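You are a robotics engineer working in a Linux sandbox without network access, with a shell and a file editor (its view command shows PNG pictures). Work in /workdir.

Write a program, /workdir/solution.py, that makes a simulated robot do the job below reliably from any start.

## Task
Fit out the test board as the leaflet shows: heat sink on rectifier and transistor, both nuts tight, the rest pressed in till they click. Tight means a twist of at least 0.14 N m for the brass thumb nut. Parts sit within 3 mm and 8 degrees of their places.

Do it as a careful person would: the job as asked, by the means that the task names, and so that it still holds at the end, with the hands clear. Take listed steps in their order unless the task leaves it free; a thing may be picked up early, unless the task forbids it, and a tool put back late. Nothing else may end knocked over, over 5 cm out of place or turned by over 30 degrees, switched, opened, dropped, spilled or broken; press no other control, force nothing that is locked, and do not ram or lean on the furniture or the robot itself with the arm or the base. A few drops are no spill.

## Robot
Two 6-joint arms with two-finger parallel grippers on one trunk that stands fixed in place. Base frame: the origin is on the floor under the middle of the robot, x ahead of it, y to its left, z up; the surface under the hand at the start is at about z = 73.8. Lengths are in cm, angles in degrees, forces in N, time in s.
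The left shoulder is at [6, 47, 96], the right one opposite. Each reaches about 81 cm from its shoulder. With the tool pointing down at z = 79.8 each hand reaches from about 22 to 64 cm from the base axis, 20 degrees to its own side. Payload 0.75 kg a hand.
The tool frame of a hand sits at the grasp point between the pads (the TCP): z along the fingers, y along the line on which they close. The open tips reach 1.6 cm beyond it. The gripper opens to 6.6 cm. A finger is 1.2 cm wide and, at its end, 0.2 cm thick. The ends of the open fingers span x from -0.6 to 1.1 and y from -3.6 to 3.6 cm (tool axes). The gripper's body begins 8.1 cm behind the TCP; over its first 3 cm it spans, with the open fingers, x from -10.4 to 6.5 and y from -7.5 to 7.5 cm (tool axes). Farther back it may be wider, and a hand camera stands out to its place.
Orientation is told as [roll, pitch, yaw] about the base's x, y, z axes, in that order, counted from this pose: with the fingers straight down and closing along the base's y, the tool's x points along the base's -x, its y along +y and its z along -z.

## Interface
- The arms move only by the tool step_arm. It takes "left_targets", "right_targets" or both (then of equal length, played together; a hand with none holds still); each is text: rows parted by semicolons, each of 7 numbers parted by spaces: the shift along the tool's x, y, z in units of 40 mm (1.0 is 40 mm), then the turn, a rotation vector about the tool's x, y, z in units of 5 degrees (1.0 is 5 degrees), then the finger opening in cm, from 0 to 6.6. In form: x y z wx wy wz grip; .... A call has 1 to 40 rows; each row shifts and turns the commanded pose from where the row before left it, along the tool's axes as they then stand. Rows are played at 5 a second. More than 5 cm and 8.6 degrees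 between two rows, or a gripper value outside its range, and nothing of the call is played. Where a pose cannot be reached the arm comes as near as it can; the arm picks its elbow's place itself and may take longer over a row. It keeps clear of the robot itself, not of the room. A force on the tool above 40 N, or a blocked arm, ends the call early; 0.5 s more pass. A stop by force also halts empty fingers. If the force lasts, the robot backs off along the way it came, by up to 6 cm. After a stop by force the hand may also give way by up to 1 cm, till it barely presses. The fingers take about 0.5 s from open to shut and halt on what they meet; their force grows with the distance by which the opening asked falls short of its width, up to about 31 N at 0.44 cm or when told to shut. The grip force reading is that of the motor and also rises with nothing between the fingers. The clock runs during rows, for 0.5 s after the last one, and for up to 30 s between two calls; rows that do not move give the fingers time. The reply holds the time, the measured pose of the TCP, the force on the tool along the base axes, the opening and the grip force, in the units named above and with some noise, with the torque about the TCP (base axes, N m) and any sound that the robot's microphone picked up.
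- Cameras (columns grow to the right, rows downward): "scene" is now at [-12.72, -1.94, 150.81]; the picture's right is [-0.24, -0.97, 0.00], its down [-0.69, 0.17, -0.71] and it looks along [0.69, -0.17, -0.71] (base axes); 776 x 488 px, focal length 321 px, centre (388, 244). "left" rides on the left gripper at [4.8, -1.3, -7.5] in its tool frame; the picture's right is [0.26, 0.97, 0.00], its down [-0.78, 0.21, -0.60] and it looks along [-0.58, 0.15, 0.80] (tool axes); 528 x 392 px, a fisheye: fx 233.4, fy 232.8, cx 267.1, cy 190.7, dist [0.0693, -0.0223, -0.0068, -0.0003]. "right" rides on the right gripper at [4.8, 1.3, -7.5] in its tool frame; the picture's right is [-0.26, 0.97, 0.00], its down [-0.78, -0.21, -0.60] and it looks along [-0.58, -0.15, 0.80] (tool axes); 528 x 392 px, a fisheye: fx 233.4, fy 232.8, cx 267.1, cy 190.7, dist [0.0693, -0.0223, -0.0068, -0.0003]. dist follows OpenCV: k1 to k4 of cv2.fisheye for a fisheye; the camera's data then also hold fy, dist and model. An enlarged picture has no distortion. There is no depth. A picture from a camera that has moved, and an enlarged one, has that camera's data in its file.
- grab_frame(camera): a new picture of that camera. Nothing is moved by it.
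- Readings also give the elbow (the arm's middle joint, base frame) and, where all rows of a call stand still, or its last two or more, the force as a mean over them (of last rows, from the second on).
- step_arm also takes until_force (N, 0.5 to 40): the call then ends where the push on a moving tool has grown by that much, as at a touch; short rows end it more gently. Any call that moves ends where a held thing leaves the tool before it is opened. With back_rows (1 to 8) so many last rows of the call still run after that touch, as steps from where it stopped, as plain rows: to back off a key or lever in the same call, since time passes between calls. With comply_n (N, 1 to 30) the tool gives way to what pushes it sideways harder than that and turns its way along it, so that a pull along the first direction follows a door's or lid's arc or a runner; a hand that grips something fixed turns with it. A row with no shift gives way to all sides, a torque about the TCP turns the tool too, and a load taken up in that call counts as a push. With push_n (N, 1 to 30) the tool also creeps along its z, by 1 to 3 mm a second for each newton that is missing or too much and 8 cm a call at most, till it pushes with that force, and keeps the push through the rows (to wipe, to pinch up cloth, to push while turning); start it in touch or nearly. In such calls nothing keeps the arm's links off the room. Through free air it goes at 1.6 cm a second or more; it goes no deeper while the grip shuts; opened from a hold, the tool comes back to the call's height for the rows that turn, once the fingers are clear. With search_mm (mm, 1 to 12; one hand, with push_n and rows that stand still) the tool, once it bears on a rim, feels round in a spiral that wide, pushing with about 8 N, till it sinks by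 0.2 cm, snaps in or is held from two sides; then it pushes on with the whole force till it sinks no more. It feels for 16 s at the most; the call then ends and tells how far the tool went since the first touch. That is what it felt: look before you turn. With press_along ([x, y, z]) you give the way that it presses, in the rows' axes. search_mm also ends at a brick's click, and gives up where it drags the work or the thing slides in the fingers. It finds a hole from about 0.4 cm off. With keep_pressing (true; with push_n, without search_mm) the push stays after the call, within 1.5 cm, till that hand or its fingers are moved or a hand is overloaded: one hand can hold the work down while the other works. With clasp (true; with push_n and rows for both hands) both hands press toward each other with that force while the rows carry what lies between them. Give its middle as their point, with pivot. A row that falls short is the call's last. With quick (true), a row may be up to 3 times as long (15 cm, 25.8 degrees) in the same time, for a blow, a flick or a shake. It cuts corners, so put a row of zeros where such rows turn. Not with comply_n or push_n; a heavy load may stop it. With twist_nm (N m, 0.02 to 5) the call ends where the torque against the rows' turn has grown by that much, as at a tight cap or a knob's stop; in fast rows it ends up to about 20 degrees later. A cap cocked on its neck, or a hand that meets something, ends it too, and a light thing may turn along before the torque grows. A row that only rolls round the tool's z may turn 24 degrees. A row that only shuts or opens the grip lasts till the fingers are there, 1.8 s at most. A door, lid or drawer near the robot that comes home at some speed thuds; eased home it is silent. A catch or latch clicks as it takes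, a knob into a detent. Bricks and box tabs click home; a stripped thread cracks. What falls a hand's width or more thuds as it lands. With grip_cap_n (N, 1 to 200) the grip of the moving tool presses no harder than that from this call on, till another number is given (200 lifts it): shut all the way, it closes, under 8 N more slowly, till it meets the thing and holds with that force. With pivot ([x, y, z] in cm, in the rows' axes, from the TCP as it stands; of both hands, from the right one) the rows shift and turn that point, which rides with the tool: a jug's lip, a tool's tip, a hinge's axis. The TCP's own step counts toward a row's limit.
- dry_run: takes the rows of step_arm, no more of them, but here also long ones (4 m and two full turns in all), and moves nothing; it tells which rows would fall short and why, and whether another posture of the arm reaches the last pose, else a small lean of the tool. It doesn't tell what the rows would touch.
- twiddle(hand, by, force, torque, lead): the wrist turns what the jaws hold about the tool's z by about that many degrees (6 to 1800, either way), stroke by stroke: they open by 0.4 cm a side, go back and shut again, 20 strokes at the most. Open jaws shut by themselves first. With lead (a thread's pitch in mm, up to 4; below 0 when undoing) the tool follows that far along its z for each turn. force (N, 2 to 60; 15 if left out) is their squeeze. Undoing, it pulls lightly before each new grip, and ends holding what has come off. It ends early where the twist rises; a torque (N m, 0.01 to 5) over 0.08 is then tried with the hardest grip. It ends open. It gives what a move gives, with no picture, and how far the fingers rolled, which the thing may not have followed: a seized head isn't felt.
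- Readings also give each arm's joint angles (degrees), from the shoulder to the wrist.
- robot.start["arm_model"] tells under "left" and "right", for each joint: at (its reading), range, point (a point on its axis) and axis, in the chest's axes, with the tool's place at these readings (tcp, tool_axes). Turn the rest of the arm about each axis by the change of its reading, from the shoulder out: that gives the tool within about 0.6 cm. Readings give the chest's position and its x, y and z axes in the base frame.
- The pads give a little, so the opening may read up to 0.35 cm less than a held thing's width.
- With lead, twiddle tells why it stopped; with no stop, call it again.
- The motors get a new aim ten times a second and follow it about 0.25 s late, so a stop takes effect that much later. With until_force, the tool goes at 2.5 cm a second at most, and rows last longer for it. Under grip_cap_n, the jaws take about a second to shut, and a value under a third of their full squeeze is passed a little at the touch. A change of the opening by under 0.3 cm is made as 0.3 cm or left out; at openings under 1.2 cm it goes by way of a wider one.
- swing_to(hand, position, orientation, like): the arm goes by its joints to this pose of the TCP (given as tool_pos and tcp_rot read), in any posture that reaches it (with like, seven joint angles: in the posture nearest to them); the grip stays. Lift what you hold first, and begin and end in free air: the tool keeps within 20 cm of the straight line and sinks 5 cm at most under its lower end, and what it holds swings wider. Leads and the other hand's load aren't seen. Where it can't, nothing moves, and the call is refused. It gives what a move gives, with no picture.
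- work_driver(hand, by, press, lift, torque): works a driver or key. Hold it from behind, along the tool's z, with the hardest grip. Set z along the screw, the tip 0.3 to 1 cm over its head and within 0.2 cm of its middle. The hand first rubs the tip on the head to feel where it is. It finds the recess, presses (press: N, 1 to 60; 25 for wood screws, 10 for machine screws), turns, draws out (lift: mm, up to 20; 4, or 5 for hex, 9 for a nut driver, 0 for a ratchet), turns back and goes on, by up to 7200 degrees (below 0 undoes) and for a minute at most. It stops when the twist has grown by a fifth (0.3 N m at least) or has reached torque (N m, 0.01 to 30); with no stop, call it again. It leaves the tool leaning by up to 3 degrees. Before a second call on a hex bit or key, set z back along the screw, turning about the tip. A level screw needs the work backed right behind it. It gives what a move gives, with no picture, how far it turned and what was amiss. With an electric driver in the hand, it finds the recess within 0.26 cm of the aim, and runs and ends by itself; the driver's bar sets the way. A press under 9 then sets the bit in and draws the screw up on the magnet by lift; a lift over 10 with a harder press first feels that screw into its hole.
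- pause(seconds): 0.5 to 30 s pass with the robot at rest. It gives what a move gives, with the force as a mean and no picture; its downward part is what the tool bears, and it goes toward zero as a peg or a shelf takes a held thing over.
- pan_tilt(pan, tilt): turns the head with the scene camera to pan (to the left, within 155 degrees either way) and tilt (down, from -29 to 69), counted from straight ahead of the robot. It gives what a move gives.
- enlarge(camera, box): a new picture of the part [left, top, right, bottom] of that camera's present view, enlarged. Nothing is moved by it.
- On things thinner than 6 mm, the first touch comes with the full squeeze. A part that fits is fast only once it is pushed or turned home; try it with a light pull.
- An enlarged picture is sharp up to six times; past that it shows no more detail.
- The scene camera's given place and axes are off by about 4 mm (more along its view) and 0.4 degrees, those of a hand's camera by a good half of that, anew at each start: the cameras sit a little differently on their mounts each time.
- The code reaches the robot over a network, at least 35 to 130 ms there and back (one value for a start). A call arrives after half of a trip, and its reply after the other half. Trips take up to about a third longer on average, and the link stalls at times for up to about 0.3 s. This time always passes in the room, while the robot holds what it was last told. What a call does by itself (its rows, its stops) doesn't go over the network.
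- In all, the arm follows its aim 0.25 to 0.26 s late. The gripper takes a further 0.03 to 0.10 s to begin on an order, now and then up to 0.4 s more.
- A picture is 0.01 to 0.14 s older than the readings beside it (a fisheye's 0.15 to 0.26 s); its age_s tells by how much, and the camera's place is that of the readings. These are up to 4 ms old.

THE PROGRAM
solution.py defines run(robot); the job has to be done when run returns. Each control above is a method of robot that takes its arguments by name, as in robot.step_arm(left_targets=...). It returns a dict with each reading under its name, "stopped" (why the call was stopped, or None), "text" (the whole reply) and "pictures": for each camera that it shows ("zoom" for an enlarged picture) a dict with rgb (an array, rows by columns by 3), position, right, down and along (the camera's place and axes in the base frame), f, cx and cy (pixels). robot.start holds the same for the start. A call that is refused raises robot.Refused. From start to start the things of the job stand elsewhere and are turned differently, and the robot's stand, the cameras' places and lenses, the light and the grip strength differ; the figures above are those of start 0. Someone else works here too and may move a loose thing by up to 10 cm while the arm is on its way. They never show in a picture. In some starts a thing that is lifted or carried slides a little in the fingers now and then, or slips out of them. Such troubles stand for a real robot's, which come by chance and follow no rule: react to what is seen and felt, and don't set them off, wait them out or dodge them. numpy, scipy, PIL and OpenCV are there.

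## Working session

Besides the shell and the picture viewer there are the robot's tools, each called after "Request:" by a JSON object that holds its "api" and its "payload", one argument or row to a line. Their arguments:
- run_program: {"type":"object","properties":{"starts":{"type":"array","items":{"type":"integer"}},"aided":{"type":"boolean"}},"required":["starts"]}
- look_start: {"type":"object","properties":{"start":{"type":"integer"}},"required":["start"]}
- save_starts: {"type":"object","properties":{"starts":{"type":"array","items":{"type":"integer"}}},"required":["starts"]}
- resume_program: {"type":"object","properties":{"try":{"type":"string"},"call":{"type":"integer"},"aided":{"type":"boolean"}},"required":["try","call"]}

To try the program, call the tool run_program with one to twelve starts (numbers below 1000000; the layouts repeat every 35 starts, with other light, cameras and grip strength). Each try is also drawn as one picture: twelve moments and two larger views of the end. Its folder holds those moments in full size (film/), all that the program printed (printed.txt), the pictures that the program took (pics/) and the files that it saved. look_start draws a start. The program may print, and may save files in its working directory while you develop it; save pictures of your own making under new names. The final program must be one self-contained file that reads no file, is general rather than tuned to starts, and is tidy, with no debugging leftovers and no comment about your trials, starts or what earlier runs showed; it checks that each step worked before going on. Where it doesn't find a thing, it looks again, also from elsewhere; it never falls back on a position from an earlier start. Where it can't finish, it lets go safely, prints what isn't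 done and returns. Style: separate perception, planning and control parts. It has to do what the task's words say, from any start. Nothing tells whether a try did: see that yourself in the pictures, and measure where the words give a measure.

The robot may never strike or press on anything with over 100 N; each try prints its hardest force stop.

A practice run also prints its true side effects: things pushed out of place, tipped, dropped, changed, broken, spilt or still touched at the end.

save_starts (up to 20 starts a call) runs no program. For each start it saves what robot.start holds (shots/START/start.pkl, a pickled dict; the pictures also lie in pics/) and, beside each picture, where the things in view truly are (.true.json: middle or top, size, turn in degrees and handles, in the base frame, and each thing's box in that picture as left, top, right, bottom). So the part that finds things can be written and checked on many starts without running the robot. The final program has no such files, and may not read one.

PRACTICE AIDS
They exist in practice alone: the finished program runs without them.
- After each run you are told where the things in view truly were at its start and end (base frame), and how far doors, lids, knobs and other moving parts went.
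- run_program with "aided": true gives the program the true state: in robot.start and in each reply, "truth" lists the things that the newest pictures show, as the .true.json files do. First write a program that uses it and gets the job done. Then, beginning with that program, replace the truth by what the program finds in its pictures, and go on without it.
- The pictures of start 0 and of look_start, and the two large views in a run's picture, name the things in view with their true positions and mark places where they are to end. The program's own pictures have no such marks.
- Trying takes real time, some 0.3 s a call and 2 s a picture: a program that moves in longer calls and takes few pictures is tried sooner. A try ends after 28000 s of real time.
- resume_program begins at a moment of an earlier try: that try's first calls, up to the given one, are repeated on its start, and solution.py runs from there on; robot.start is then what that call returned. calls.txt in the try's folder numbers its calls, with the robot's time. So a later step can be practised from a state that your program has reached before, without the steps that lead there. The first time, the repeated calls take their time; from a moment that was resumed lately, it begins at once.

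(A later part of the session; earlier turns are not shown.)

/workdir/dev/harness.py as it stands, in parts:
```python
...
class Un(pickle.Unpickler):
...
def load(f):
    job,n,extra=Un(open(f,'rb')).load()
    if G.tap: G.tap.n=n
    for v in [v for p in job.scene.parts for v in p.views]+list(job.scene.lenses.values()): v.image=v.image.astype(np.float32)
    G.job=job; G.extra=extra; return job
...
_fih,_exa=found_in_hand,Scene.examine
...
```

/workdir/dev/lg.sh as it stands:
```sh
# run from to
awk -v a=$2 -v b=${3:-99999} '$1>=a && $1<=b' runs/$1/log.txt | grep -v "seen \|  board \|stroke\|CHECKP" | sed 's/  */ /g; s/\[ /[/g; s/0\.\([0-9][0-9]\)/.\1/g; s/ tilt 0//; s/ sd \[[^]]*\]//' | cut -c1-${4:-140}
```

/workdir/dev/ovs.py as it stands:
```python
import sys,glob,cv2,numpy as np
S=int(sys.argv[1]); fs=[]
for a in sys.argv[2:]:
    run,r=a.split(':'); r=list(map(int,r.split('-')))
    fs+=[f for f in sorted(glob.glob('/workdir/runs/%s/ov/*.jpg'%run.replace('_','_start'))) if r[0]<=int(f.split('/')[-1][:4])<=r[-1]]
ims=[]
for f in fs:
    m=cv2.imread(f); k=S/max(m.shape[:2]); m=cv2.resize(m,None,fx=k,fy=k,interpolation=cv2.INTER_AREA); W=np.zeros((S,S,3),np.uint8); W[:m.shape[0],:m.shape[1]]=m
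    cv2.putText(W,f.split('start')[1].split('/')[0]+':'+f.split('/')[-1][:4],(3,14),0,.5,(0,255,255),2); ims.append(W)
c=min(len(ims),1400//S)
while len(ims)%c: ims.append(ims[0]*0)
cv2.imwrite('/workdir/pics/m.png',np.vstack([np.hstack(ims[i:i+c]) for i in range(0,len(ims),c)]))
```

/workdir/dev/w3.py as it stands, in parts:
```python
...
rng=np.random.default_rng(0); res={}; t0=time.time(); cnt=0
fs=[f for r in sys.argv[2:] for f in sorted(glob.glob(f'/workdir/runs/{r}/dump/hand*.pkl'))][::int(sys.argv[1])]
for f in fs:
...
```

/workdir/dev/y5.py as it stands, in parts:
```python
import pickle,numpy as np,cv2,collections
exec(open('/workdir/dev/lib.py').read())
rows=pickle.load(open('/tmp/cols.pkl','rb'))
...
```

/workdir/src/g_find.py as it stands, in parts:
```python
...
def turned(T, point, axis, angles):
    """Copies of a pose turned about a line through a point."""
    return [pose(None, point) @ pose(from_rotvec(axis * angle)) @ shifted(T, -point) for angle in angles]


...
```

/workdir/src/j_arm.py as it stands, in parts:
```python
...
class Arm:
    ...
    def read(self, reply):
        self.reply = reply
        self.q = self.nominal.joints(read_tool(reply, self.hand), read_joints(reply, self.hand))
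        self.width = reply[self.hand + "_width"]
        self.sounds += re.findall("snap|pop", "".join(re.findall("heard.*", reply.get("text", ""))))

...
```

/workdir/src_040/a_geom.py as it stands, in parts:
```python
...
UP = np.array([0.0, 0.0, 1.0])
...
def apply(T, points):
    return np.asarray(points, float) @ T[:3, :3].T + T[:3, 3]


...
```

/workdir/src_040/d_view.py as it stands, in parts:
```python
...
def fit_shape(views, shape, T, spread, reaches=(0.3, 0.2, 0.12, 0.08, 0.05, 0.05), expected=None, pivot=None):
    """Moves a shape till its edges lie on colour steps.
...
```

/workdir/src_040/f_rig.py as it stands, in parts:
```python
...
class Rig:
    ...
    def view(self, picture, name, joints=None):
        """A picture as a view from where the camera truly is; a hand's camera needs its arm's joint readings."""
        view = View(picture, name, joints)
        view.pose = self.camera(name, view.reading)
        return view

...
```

View /workdir/pics/m.png

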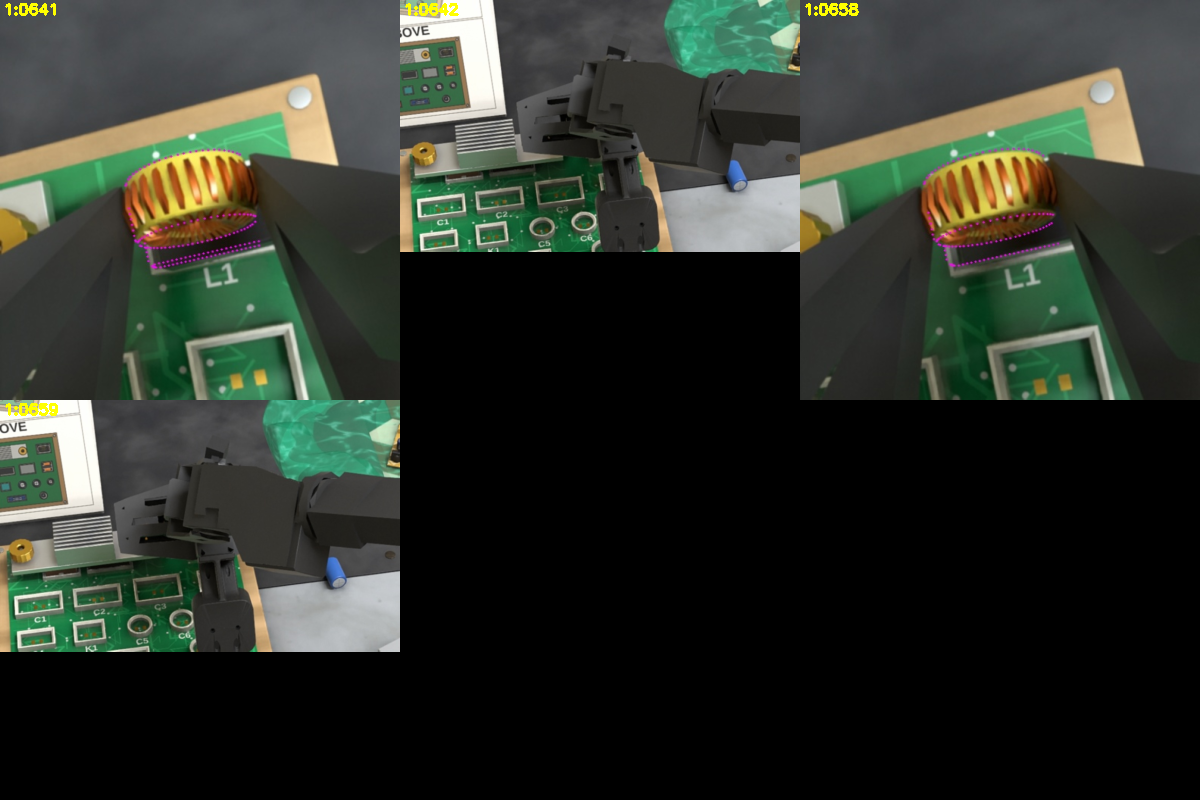

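```bash
cd /workdir && bash dev/lg.sh 042_start1 616 636 150; python3 dev/ovs.py 400 042_1:622-639
```

```text
617 flutes 0.5 -0.3 6.3 
622 flutes 0.5 0.5 7.6 
627 flutes 0.5 -0.5 8.3 
630 examine choke merit .67 sup .95 sure 9.0 [-.04 .05 -.02] back .00 
630 flat .95.9 False true [-17.80 -1.50 -2.76] yaw -67 tilt 95
630 plan choke right final cost 2.4 w 3.0 lean 51 45 room 23 14
632 examine choke merit .65 sup .96 sure 9.0 [-.10 .22 -.02] back .82 
632 flat .95 tilt 2.1 False true [-17.80 -1.50 -2.76] yaw -67 tilt 95
634 arrive [-.01 -.08 -.11] [-.30 .09 -.01]
635 width 8.0 2.94 3.0 7.7
636 width 200.0 2.88 3.0 31.7
```

View /workdir/pics/m.png

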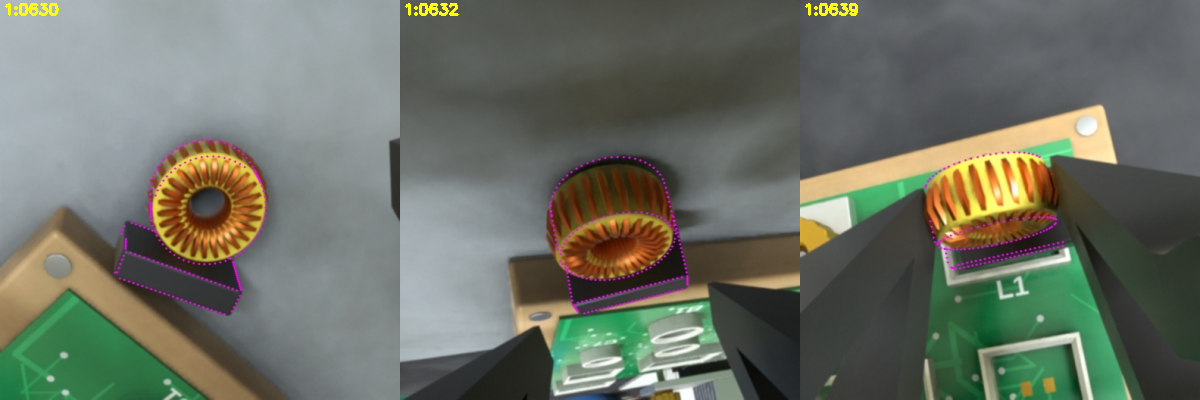

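```bash
cd /workdir && cat > dev/y6.py <<'EOF'
import sys; exec(open('/workdir/dev/lib.py').read())
ims=[]
for f in sorted(glob.glob('runs/042_start*/dump/hand*.pkl')):
    (view,kind,grip,tool),now=Un(open(f,'rb')).load()
    if kind.name!='choke': continue
    view.image=view.image.astype(np.float32)
    f0=_fih(view,kind,grip); g=f0.pose; c=apply(g,UP*2.3); out=[]
    for T in turned(g,c,g[:3,1],(-15,-10,-5,0,5,10,15)):
        fit=fit_shape([view],kind.shape,T,(.1,.06,.1,.4,.7,.8),(.2,.12,.08,.05,.05),pivot=c); out.append('%.2f/%.0f'%(fit.support,fit.length))
    x=[x for x in now if 'choke' in x['name']][0]
    print(f[14:].replace('dump/hand',''),'tilt',x['tilt'],' '.join(out))
EOF
OMP_NUM_THREADS=1 python3 dev/y6.py
```

```text
1/0639.pkl tilt 10 0.76/14 0.79/16 0.77/15 0.78/16 0.75/15 0.72/16 0.72/15
1/0641.pkl tilt 10 0.84/15 0.85/15 0.86/15 0.84/16 0.82/15 0.79/16 0.76/15
1/0658.pkl tilt 13 0.91/12 0.93/13 0.94/12 0.95/12 0.91/12 0.87/13 0.87/12
1/0667.pkl tilt 13 0.89/13 0.89/14 0.84/13 0.84/14 0.86/12 0.84/13 0.85/12
1/0669.pkl tilt 13 0.91/11 0.90/12 0.92/12 0.90/12 0.89/12 0.86/12 0.85/12
1/0715.pkl tilt 13 0.95/11 0.94/11 0.93/11 0.90/11 0.93/11 0.90/11 0.87/11
1/0717.pkl tilt 13 0.97/11 0.97/11 0.93/10 0.94/11 0.95/10 0.89/11 0.88/11
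1/0790.pkl tilt 2 0.66/20 0.68/20 0.72/20 0.96/20 0.70/20 0.67/20 0.63/20
1/0792.pkl tilt 2 0.66/20 0.69/20 0.75/20 0.97/20 0.72/20 0.67/20 0.63/20
11/0493.pkl tilt 2 0.69/17 0.73/17 0.77/17 0.82/17 0.78/16 0.79/16 0.79/15
11/0495.pkl tilt 2 0.78/17 0.79/17 0.79/17 0.85/17 0.83/16 0.82/16 0.82/15
12/0516.pkl tilt 1 0.66/18 0.70/18 0.78/18 0.93/18 0.75/18 0.70/18 0.69/18
12/0518.pkl tilt 1 0.67/18 0.71/18 0.79/18 0.94/18 0.77/18 0.70/18 0.68/18
18/0448.pkl tilt 95 0.79/18 0.82/18 0.84/18 0.92/19 0.87/18 0.79/18 0.77/18
18/0462.pkl tilt 1 0.86/17 0.90/17 0.91/17 0.92/16 0.91/15 0.92/15 0.92/14
18/0464.pkl tilt 1 0.82/17 0.84/17 0.86/17 0.85/17 0.84/16 0.87/16 0.88/15
2/0981.pkl tilt 95 0.73/18 0.75/18 0.79/19 0.93/19 0.80/19 0.73/19 0.70/18
2/0994.pkl tilt 0 0.62/18 0.67/18 0.71/18 0.94/18 0.77/18 0.67/18 0.62/18
2/0996.pkl tilt 0 0.64/19 0.70/18 0.75/18 0.95/18 0.77/18 0.68/18 0.64/18
6/0692.pkl tilt 95 0.65/21 0.71/21 0.76/21 0.96/21 0.76/21 0.65/21 0.65/22
6/0709.pkl tilt 95 0.48/17 0.47/18 0.47/18 0.45/19 0.45/19 0.44/20 0.47/18
6/0712.pkl tilt 95 0.52/17 0.52/18 0.52/18 0.52/19 0.50/19 0.53/20 0.54/19
6/0733.pkl tilt 1 0.87/15 0.87/16 0.87/15 0.90/17 0.90/17 0.86/18 0.85/17
6/0735.pkl tilt 1 0.85/15 0.86/16 0.87/15 0.90/17 0.89/17 0.86/17 0.85/17
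7/0400.pkl tilt 95 0.63/21 0.68/21 0.77/21 0.97/21 0.80/21 0.68/21 0.68/18
7/0416.pkl tilt 1 0.83/17 0.85/17 0.88/16 0.91/17 0.87/16 0.88/16 0.83/16
7/0418.pkl tilt 1 0.86/17 0.83/18 0.90/16 0.88/17 0.84/16 0.86/16 0.87/16
8/0668.pkl tilt 95 0.60/21 0.64/21 0.75/21 0.94/21 0.78/21 0.60/21 0.57/21
8/0684.pkl tilt 2 0.87/14 0.90/15 0.91/15 0.92/16 0.91/15 0.89/15 0.88/15
8/0686.pkl tilt 3 0.88/14 0.89/15 0.89/15 0.92/16 0.90/15 0.88/15 0.88/15
9/0879.pkl tilt 1 0.68/18 0.69/18 0.77/18 0.96/18 0.76/18 0.67/18 0.68/18
9/0892.pkl tilt 1 0.77/19 0.78/20 0.78/21 0.81/21 0.79/19 0.74/19 0.78/20
9/0894.pkl tilt 1 0.82/19 0.85/20 0.87/20 0.89/21 0.88/19 0.82/19 0.85/20
```

```bash
cd /workdir; wc -l src/*.py; ls dev; cat dev/mk.sh; cat dev/ed.py
```

```text
    90 src/a_geom.py
   116 src/b_shape.py
   304 src/c_models.py
   182 src/d_view.py
   117 src/e_kin.py
   121 src/f_rig.py
   238 src/g_find.py
   281 src/g_scene.py
   392 src/h_plan.py
   147 src/j_arm.py
   431 src/k_skills.py
   159 src/m_job.py
  2578 total
al.sh
base0.py
bfit.pkl
board.pkl
cans.pkl
crop.py
devarm.py
dims.py
e1.py
e10.py
e11.py
e12.py
e13.py
e14.py
e2.py
e3.py
e4.py
e5.py
e6.py
e7.py
e8.py
e9.py
ed.py
f1.pkl
f1.py
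f2.py
f3.py
harness.py
lg.sh
lib.py
mk.sh
mont.py
ns.py
obs.pkl
ov.py
ovs.py
partfits.pkl
pf_choke.pkl
pf_contr.pkl
pf_heat .pkl
pf_trans.pkl
pv.py
q1.py
q2.py
q3.py
q4.py
q5.py
q6.py
q7.py
r1.py
r2.py
r3.py
r4.py
r5.py
r6.py
r7.py
r8.py
r9.py
recal.py
rig0.pkl
rig12.pkl
rig5.pkl
s1.py
s2.py
s3.py
s4.py
s5.py
s6.py
st.sh
t1.py
t2.py
t3.py
t4.py
t5.py
t6.py
t7.py
t8.py
t9.py
u1.py
u2.py
u3.py
u4.py
u5.py
u6.py
u7.py
u8.py
v1.py
w1.py
w2.py
w3.py
w4.py
walls.py
x1.py
x2.py
x3.py
x4.py
x5.py
x6.py
x7.py
y1.py
y2.py
y3.py
y4.py
y5.py
y6.py
#!/bin/bash
cd /workdir; cat src/*.py dev/harness.py $1 > solution.py; python3 -m py_compile solution.py
def sub(f,a,b):
    f='/workdir/src/'+f if not f.startswith(('/','dev')) else f
    s=open(f).read(); assert s.count(a)==1,(f,a,s.count(a)); open(f,'w').write(s.replace(a,b))
def cut(f,a,b,new):
    f='/workdir/src/'+f if not f.startswith(('/','dev')) else f
    s=open(f).read(); assert s.count(a)==1,(f,a,s.count(a)); i=s.index(a); j=s.index(b,i+1) if b else len(s); open(f,'w').write(s[:i]+new+s[j:])
```

```bash
cd /workdir; cat src/g_scene.py
```

```text
# =============================================================================================
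# Perception: what is known of the scene
# =============================================================================================

class Mishap(Exception):
    """A step didn't work out; the text tells what was seen or felt."""


class Unreachable(Mishap):
    """No hand can get where it would have to."""


def arm_bodies(arm):
    """An arm's fingers, hand and forearm as bodies that hide things."""
    tool, points, _ = arm.chain.frames(arm.q)
    forearm = Solid(np.vstack([end + block((5.0, 5.0, 5.0)).corners for end in points[2:4]]))
    return ([(tool @ pose(None, (0, side * arm.width / 2, 0)), FINGERS[side], 0.12) for side in (-1, 1)],
            [(tool, PALM + [LENS], 0.3), (np.eye(4), [forearm], 0.0)])


class Scene:
    """Takes the pictures, and keeps the list of parts and their poses up to date from them."""

    AREA = np.array([[-22.0, -52.0], [7.0, 31.0]])
    WIDE_AREA = np.array([[-23.0, -60.0], [13.0, 33.0]])

    def __init__(self, robot, rig, arms):
        self.robot, self.rig, self.arms = robot, rig, arms
        self.lenses = {name: View(picture) for name, picture in robot.start["pictures"].items()}
        self.parts, self.refuted = [], []

    def look(self, camera, point, size):
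        """An enlarged view of so many cm around a point."""
        lens = self.lenses[camera]
        joints = None if camera == "scene" else self.arms[camera].q
        lens.pose = self.rig.camera(camera, lens.reading if joints is None else joints)
        half = size / 2 / norm(point - lens.eye) * lens.focal[0] * (lens.size / lens.size[1] if joints is None else 1)
        half = np.clip(half, lens.size / 13 if joints is None else 30, lens.size / 2 - 1 if joints is None else 130)
        middle = np.clip(lens.project(point), half, lens.size - half)
        reply = self.robot.enlarge(camera=camera, box=np.r_[middle - half, middle + half].astype(int).tolist())
        bodies = []
        for hand, arm in self.arms.items():
            fingers, rest = arm_bodies(arm)
            bodies += fingers + ([] if hand == camera else rest)
        return self.rig.view(reply["pictures"]["zoom"], camera, joints).behind(bodies, point, size)

    def look_at(self, camera, part):
        return self.look(camera, part.centre, part.kind.span + 3.0)

    def others(self, part):
        return [other for other in self.parts if other is not part]

    def screened(self, view, part, centre=None):
        """A view with the things in its way that may hide a part."""
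        bodies = [(other.pose, other.kind.solids, 0.06) for other in self.others(part)]
        bodies += [(self.rig.board, BOARD_BODIES, -0.03)]
        return view.behind(bodies, part.centre if centre is None else centre, part.kind.span / 2 + 1.0)

    def find_board(self):
        """A first guess of the board's pose from the head's camera, which is then turned to the work."""
        view = self.rig.view(self.robot.grab_frame(camera="scene")["pictures"]["scene"], "scene")
        board = search_board(view, pose(turn("z", -90), (52.0, 5.0, BOARD_HEIGHT)), (24, 18), range(-12, 13, 3))
        self.rig.first_guess = board
        self.robot.pan_tilt(pan=math.degrees(math.atan2(board[1, 3] - 9, board[0, 3])), tilt=53)
        self.lenses["scene"] = View(self.robot.grab_frame(camera="scene")["pictures"]["scene"])
        if not self.sight_board("scene"):
            raise Mishap("the board isn't seen")

    def sight_board(self, camera):
        """Calibrates a camera, and its arm, by one more view of the board. False if that isn't seen well."""
        T = self.rig.board
        view = self.look(camera, T[:3, 3], 23.0)
        T = search_board(view, T, (4, 4), range(-9, 10))
        T = fit_shape([view], BOARD_SHAPE, T, (1, 1, 0.05, 0.5, 0.5, 5), (0.5, 0.4, 0.3, 0.3)).pose
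        fit = fit_shape([view], BOARD_SHAPE, T, (1, 1, 1, 5, 5, 5), (0.4, 0.3, 0.3, 0.2, 0.2, 0.12, 0.08, 0.05, 0.05))
        if fit.support > 0.45:
            self.rig.add(view, fit)
            self.rig.solve()
        return fit.support > 0.45

    def on_board(self, spots):
        local = apply(inverse(self.rig.board), np.c_[spots, np.zeros(len(spots))])
        return (np.abs(local[:, :2]) < np.array(BOARD_FRAME) / 2).all(1)

    def missing(self):
        """The kinds of those parts that the leaflet asks for and that aren't known to be anywhere."""
        kinds = [place.kind for place in PLACES]
        for part in self.parts:
            kinds.remove(part.kind)
        return kinds

    def loose(self, kind):
        return [part for part in self.parts if part.kind is kind and not part.place]

    def scan_points(self):
        """Points spread over the table, those near the board first."""
        steps = sorted(itertools.product((-14.0, 2.0), np.arange(-48.0, 33.0, 16.0)), key=norm)
        return [self.rig.board[:3, 3] + (x, y, -1.0) for x, y in steps]

    def overview(self):
        """Features of enlarged pictures that cover the table."""
        points = [self.rig.board[:3, 3] + (x, y, -1.0) for x in (-14.0, 0.0) for y in (-40.0, -12.0, 16.0)]
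        return [Features(self.look("scene", point, 24.0), point) for point in points]

    def survey(self, pictures):
        """Finds all loose parts anew. Those that lie as before keep what is known of them."""
        known = [part for part in self.parts if not part.place]
        self.parts = [part for part in self.parts if part.place]
        self.search(pictures, known=known)

    def search(self, pictures, anyhow=False, known=()):
        """Looks for the missing parts on the table; anyhow also looks farther, on the board and for odd poses."""
        low, high = self.rig.board[:2, 3] + (self.WIDE_AREA if anyhow else self.AREA)
        sightings = []
        for kind in dict.fromkeys(self.missing()):
            sightings += search_area(pictures, kind, low, high, lambda spots: ~self.on_board(spots), FLOOR_GUESS, anyhow)
            for height in (0.0, 0.6, 1.6) if anyhow else ():
                corners = self.rig.board[:2, 3] + np.array([[-0.5], [0.5]]) * BOARD_FRAME[::-1]
                sightings += search_area(pictures, kind, *corners, self.on_board, BOARD_HEIGHT + height, True, 3)

        def as_before(sighting):
            return next((part for part in known if part.views and part.kind is sighting.kind
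                         and norm(part.centre - sighting.centre) < 0.7), None)

        for sighting in sorted(sightings, key=lambda sighting: -sighting.merit - 0.3 * bool(as_before(sighting))):
            part = as_before(sighting) or Part(sighting.kind, sighting.pose, 0.5 * sighting.sureness)
            refuted = sum(kind is part.kind and norm(at - part.centre) < 1.0 for kind, at in self.refuted)
            if (part.kind in self.missing() and sighting.merit > (0.2 if anyhow or part.views else 0.3) + 0.25 * refuted
                    and not any(overlap(part, other) for other in self.parts)):
                self.parts.append(part)
                note("seen", part.kind.name, part.centre, round(sighting.merit, 2), round(part.sureness, 1), quiet=1)  #DEV

    def forget(self, part):
        self.parts = self.others(part)

    def examine(self, part, view):
        """Corrects the pose of a loose part, and which end is its top, from a close view."""
        view, kind = self.screened(view, part), part.kind
        features = Features(view, part.centre, 0.5)
        height = part.corners[:, 2].min()
        height = height if height > TABLE_HEIGHT + 0.8 else FLOOR_GUESS
        options = [refined(features, kind, part.pose, 1.0)]
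        if not part.views or options[0].support < 0.8 or norm(options[0].centre - part.centre) > 0.45:
            options += other_ways(features, kind, part.centre, height)
        options = sorted(options, key=lambda sighting: -sighting.merit)[:4]
        seen = max(options, key=lambda sighting: sighting.merit * (1 + 2 * backing(part.views, sighting)))
        if backing(part.views, seen) < 0.5:
            part.views = []
        rivals = [rival for other in KINDS.values() if other.colour == kind.colour and other is not kind
                  and not part.views and not part.sureness > 2 and abs(other.span - kind.span) < 1.0
                  for rival in other_ways(features, other, part.centre, height)]
        note("examine", kind.name, "merit %.2f sup %.2f sure %.1f" % (seen.merit, seen.support, seen.sureness), seen.centre - part.centre, "back %.2f" % backing(part.views, seen), max([round(r.merit, 2) for r in rivals], default=""), show=(view, kind, seen.pose))  #DEV
        if (seen.merit < 0.17 or seen.support < 0.5 or any(rival.merit > 1.2 * seen.merit for rival in rivals)
                or any(overlap(seen, other) for other in self.others(part) if other.place)):
            self.refuted.append((kind, part.centre))
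            self.forget(part)
            raise Mishap(f"the {kind.name} isn't where it was seen")
        agreement = seen.pose[:3, 2] @ part.pose[:3, 2]
        sureness = seen.sureness + part.sureness * round(agreement) * (norm(seen.centre - part.centre) < 1.5)
        T = seen.pose @ kind.upended if sureness < 0 and kind.marked else seen.pose
        flat = fit_shape([view], kind.shape, laid_flat(kind, T), (0.3, 0.3, 0.15, 0.3, 0.3, 3), (0.2, 0.12, 0.08, 0.05),
                         pivot=seen.centre)
        part.leaning = flat.support < seen.support - 0.07 or part.leaning and bool(part.views)
        note("  flat", "%.2f" % flat.support, "tilt %.1f" % norm(difference(laid_flat(kind, T), kind.levelled(T))[3:]), part.leaning, truth(part), quiet=1)  #DEV
        T, tilt = (T, 3.0) if part.leaning else (flat.pose, 0.2)
        part.views = part.views[-1:] + [view]
        if len(part.views) > 1:
            T = fit_shape(part.views, kind.shape, T, (1, 1, 0.25, tilt, tilt, 8), (0.3, 0.2, 0.12, 0.08),
                          pivot=seen.centre).pose
            T = fit_shape([view], kind.shape, T, (0.08, 0.08, 0.08, tilt / 4, tilt / 4, 0.7), (0.12, 0.08, 0.05),
                          pivot=seen.centre).pose
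        part.pose, part.sureness, part.support = kind.levelled(T), abs(sureness), seen.support

    def board_seen(self, view):
        """The board's pose as a view shows it."""
        board = self.rig.board
        screened = view.behind([(part.pose, part.kind.solids, 0.1) for part in self.parts], board[:3, 3], 16.0)
        spread = (0.1, 0.1, 0.1, 0.1, 0.1, 0.2) if view.camera == "scene" else (0.25, 0.25, 0.15, 0.3, 0.3, 0.6)
        fit = fit_shape([screened], BOARD_SHAPE, board, spread, (0.4, 0.3, 0.2, 0.12, 0.08, 0.05, 0.05))
        note("  board", view.camera, difference(fit.pose, board), "sup %.2f len %.0f" % (fit.support, fit.length), quiet=1)  #DEV
        return fit.pose if fit.support > 0.4 and fit.length > 5 else board

    def board_view(self, camera, point, size):
        """A view of a spot on the board, with the board's pose as it shows it."""
        view = self.look(camera, point, size)
        return view, self.board_seen(view)

    def board_overview(self):
        return self.board_view("scene", self.rig.board[:3, 3] + UP, 21.0)

    def fit_on_board(self, views, part, expected, spread, pivot=None):
        """The fit of a part, in the board's frame, to such views."""
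        views = [self.screened(view, part).within(board) for view, board in views]
        fit = fit_shape(views, part.kind.with_lid, expected, spread, (0.3, 0.2, 0.12, 0.08, 0.05, 0.05), pivot=pivot)
        note("on board" if pivot is not None else "  board part", part.kind.name, difference(fit.pose, expected), "sd", np.sqrt(np.diag(fit.covariance))[:3], "sup %.2f len %.1f" % (fit.support, fit.length), truth(part), show=(views[-1], part.kind, fit.pose) if pivot is not None else None, quiet=pivot is None)  #DEV
        return fit

    def see_held(self, hold):
        """Corrects how a part sits in a hand from that hand's camera, and returns the view."""
        arm, part = hold.arm, hold.part
        view = self.look(arm.hand, part.centre - UP, max(part.kind.span + 3.0, 9.0))
        fit = found_in_hand(view.within(arm.tool), part.kind, hold.first_grip)
        change = difference(fit.pose, hold.first_grip)
        note("in hand", change, "sup %.2f len %.1f" % (fit.support, fit.length), show=(view, part.kind, arm.tool @ fit.pose))  #DEV
        if fit.support > 0.35:
            hold.grip = fit.pose
            if norm(change[:3]) > 0.3 or norm(change[3:]) > 3:
                hold.first_grip = fit.pose
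        hold.follow()
        return view

    def see_over_board(self, hold):
        """The fit of a held part in the board's frame, from pictures that show both."""
        views = [self.see_held(hold), self.look("scene", hold.part.centre, 18.0)]
        views = [(view, self.board_seen(view)) for view in views]
        into_board = inverse(views[0][1])
        return self.fit_on_board(views, hold.part, into_board @ hold.part.pose, (0.15, 0.15, 0.15, 1, 1, 1),
                                 apply(into_board @ hold.arm.tool, TIP))

    def see_in_place(self, part, place, views):
        """Corrects the pose of a part that should sit in a place; True if it does and rests on no wall."""
        kind = part.kind
        seated = kind.nearest_like(place.pose, inverse(self.rig.board) @ part.pose)
        guesses = [seated]
        for side in np.vstack([np.eye(3)[:2], -np.eye(3)[:2]]) if place.wall_height else ():
            length = np.abs(side) @ kind.size
            guesses += turned(shifted(seated, 0.25 * side), place.at - side * length / 2, np.cross(side, UP),
                              [math.degrees(place.wall_height / length)])
        fits = [self.fit_on_board(views, part, guess, (0.12, 0.12, 0.1, 2, 2, 3)) for guess in guesses]
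        fit = max(fits, key=lambda fit: fit.support + 0.04 * (fit is fits[0]))
        part.pose = self.rig.board @ fit.pose
        miss = norm(apply(fit.pose, kind.middle) - apply(seated, kind.middle))
        note("in place?", kind.name, fits.index(fit), np.array([f.support for f in fits]), difference(fit.pose, seated), truth(part))  #DEV
        return fit.support > 0.45 and miss < 0.28 and angle_between(fit.pose[:3, 2], UP) < 4.0

    def see_nut(self, nut, place, views):
        """Corrects the pose of a nut that should be on its stud, and tells how high it stands; None if it isn't there."""
        fits = [self.fit_on_board(views, nut, shifted(place.pose, UP * height), (0.03, 0.03, 0.2, 0.3, 0.3, 0.3))
                for height in (0.1, 0.55, 1.0)]
        fit = max(fits, key=lambda fit: fit.support)
        nut.pose = self.rig.board @ fit.pose
        return fit.pose[2, 3] - place.at[2] if fit.support > 0.5 else None

    def review(self):
        """Forgets those parts that were put in their places and are now seen not to be there."""
        views = [self.board_overview()]
        placed = [part for part in self.parts if part.place]
        last_step = max((part.place.step for part in placed), default=0)
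        for part in placed:
            if part.place.fixing == SCREWED:
                there = self.see_nut(part, part.place, views) is not None
            elif part.place.fixing == LAID:
                there = part.place.step < last_step or self.see_in_place(part, part.place, views)
            else:
                fit = self.fit_on_board(views, part, inverse(self.rig.board) @ part.pose, (0.1, 0.1, 0.1, 2, 2, 2))
                there = fit.support > 0.35 or fit.length < 4
            if not there:
                print(f"The {part.kind.name} is no longer in its place.")
                self.forget(part)

    def see_flutes(self, nut, hand):
        """The angle at which the flutes of a nut stand, as a complex number that goes round once for each flute."""
        view = self.look(hand, nut.centre, 4.0)
        T = fit_shape([view], nut.kind.shape, nut.pose, (0.2, 0.2, 0.1, 0.3, 0.3, 0.1)).pose
        ring = circle(2.08, 360)
        flank = np.array([T[:3, 3] + ring + UP * height for height in np.arange(0.6, 1.1, 0.1)])
        facing = (unit(view.eye - flank[-1]) * unit(ring)).sum(1) > 0.12
        facing &= view.shows(flank[0]) & view.shows(flank[-1])
        tones = np.log(sample(view.image, view.project(flank)) + 25.0).mean(0)
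        steps = np.linalg.norm(np.roll(tones, 1, 0) - np.roll(tones, -1, 0), axis=1)[facing]
        steps = steps / (steps + np.median(steps) * 2 + 1e-6) if len(steps) else steps
        waves = ((ring[facing] @ (1, 1j, 0)) / 1.04) ** FLUTES
        return (steps - steps.sum() / max(len(steps), 1)) @ waves


def overlap(one, other):
    """Whether the middle of either part lies in or close by the other."""
    return any(solid.depth(apply(inverse(a.pose), b.centre)) < 0.4 * b.kind.size.min()
               for a, b in ((one, other), (other, one)) for solid in a.kind.solids)
```

```bash
cd /workdir; cat src/m_job.py
```

```text
# =============================================================================================
# The job
# =============================================================================================

class Job:
    """Works through the leaflet, and gets over mishaps by looking again and trying anew."""

    TRIES_IN_A_ROW, TRIES_IN_ALL = 8, 40

    def __init__(self, robot):
        self.troubles = (Mishap, robot.Refused, ValueError)
        self.rig = Rig(robot.start)
        self.arms = {hand: Arm(robot, self.rig, hand) for hand in HANDS}
        self.scene = Scene(robot, self.rig, self.arms)
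        self.planner = Planner(self.rig)
        self.worker = Worker(self.rig, self.arms, self.scene, self.planner)
        self.prepared = self.checked = False

    @property
    def open_places(self):
        return [place for place in PLACES if all(part.place is not place for part in self.scene.parts)]

    def prepare(self):
        """Clears the view, finds the board, calibrates both arms against it and finds the parts."""
        for hand, arm in self.arms.items():
            arm.swing(arm.chain.posture(Worker.PARKING[hand]))
        self.scene.find_board()
        for hand, arm in self.arms.items():
            seen = 0
            for q in self.planner.board_views(hand):
                self.worker.travel(arm, q)
                seen += self.scene.sight_board(hand)
            if seen < 2:
                raise Mishap(f"the {hand} hand's camera doesn't show the board")
        self.survey()
        self.prepared = True

    def survey(self):
        self.worker.clear_view()
        pictures = self.scene.overview()
        self.scene.survey(pictures)
        if self.scene.missing():
            self.scene.search(pictures, anyhow=True)
        note("survey: missing", [kind.name for kind in self.scene.missing()])  #DEV

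    def scan(self, kind):
        """Goes over the table with the hands' cameras till a part of a kind turns up."""
        for point in self.scene.scan_points():
            try:
                view = self.worker.close_look(point, 18.0)
            except Unreachable:
                continue
            self.scene.search([Features(view, point)], anyhow=True)
            if self.scene.loose(kind):
                return
        raise Mishap(f"no {kind.name} is found")

    def part_for(self, place):
        """A loose part of the right kind; of two, the left one goes to the left place."""
        if not self.scene.loose(place.kind):
            self.survey()
        if not self.scene.loose(place.kind):
            self.scan(place.kind)
        parts = sorted(self.scene.loose(place.kind), key=lambda part: -part.centre[1])
        places = sorted((other for other in self.open_places if other.kind is place.kind), key=lambda other: other.at[0])
        there = [part for part in parts if norm(part.centre - apply(self.rig.board, place.at)) < 2.0]
        return there[0] if there else parts[min(places.index(place), len(parts) - 1)]

    def bring(self, place):
        """Takes a part to a place, regrasping it on the table as needed, and fixes it there."""
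        worker, part = self.worker, self.part_for(place)
        fix = {LAID: worker.lay, SCREWED: worker.screw, CLICKED: worker.click}[place.fixing]
        for _ in range(7):
            if not part.views or part.sureness < 0.9:
                worker.inspect(part)
            if worker.fix_as_it_sits(part, place):
                break
            transfer = self.planner.first_transfer(part, place, self.scene.others(part))
            if worker.pick(part, transfer):
                if transfer.final:
                    fix(place, inverse(self.rig.board) @ transfer.end)
                    break
                worker.put_down(transfer.end)
        else:
            raise Mishap(f"the {place.kind.name} keeps lying wrong")
        part.place = place

    def free_hands(self):
        """Sets down what is still held, and takes both arms out of the way."""
        worker, hold = self.worker, self.worker.hold
        for arm in self.arms.values():
            if arm.astray and not (hold and hold.arm is arm and hold.firm):
                arm.set_fingers(min(max(arm.width + 0.8, 3.0), FULL_OPENING), grip_cap_n=Worker.FULL_GRIP)
            arm.regain()
        if hold and hold.firm:
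            worker.set_aside()
        elif hold:
            worker.hold = None
            self.scene.forget(hold.part)
        worker.clear_view()

    def recover(self):
        """Frees the hands after a mishap, notes where they were, and looks at the board and the table anew."""
        for hand, arm in self.arms.items():
            if not self.worker.parked(arm):
                self.planner.failures.setdefault(hand, []).append(arm.tool)
        self.free_hands()
        self.scene.review()
        self.survey()

    def advance(self):
        """Does the next thing that the leaflet asks for; at the end, looks whether all is still in place."""
        step = [place for place in self.open_places if place.step == self.open_places[0].step]
        if not self.prepared:
            self.prepare()
        elif (not step or step[0].fixing == CLICKED) and not self.worker.nuts_tight:
            self.worker.tighten_nuts()
        elif step:
            self.bring(self.planner.next_place(step, [part for part in self.scene.parts if part.place]))
        else:
            self.worker.clear_view()
            self.scene.review()
            self.checked = not self.open_places

    def build(self):
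        in_a_row = in_all = 0
        while not self.checked and in_a_row < self.TRIES_IN_A_ROW and in_all < self.TRIES_IN_ALL:
            try:
                if in_a_row and self.prepared:
                    self.recover()
                self.advance()
                in_a_row, self.planner.failures = 0, {}
                on_progress(self)  #DEV
            except self.troubles as trouble:
                in_a_row, in_all = in_a_row + 1, in_all + 1
                print("Trouble:", trouble)
                on_mishap(self)  #DEV

    def give_up(self):
        """Lets go safely and tells what isn't done."""
        for _ in range(2 * self.prepared):
            try:
                self.free_hands()
            except self.troubles as trouble:
                print("Trouble:", trouble)
        undone = [f"{place.kind.name} not in place" for place in self.open_places]
        undone += ["nuts not tight"] * (not self.worker.nuts_tight)
        print("Not done:", ", ".join(undone) or "the last check of the board")


def run(robot):
    job = Job(robot)
    job.build()
    if job.checked:
        print("The board is fitted out.")
    else:
        job.give_up()
```

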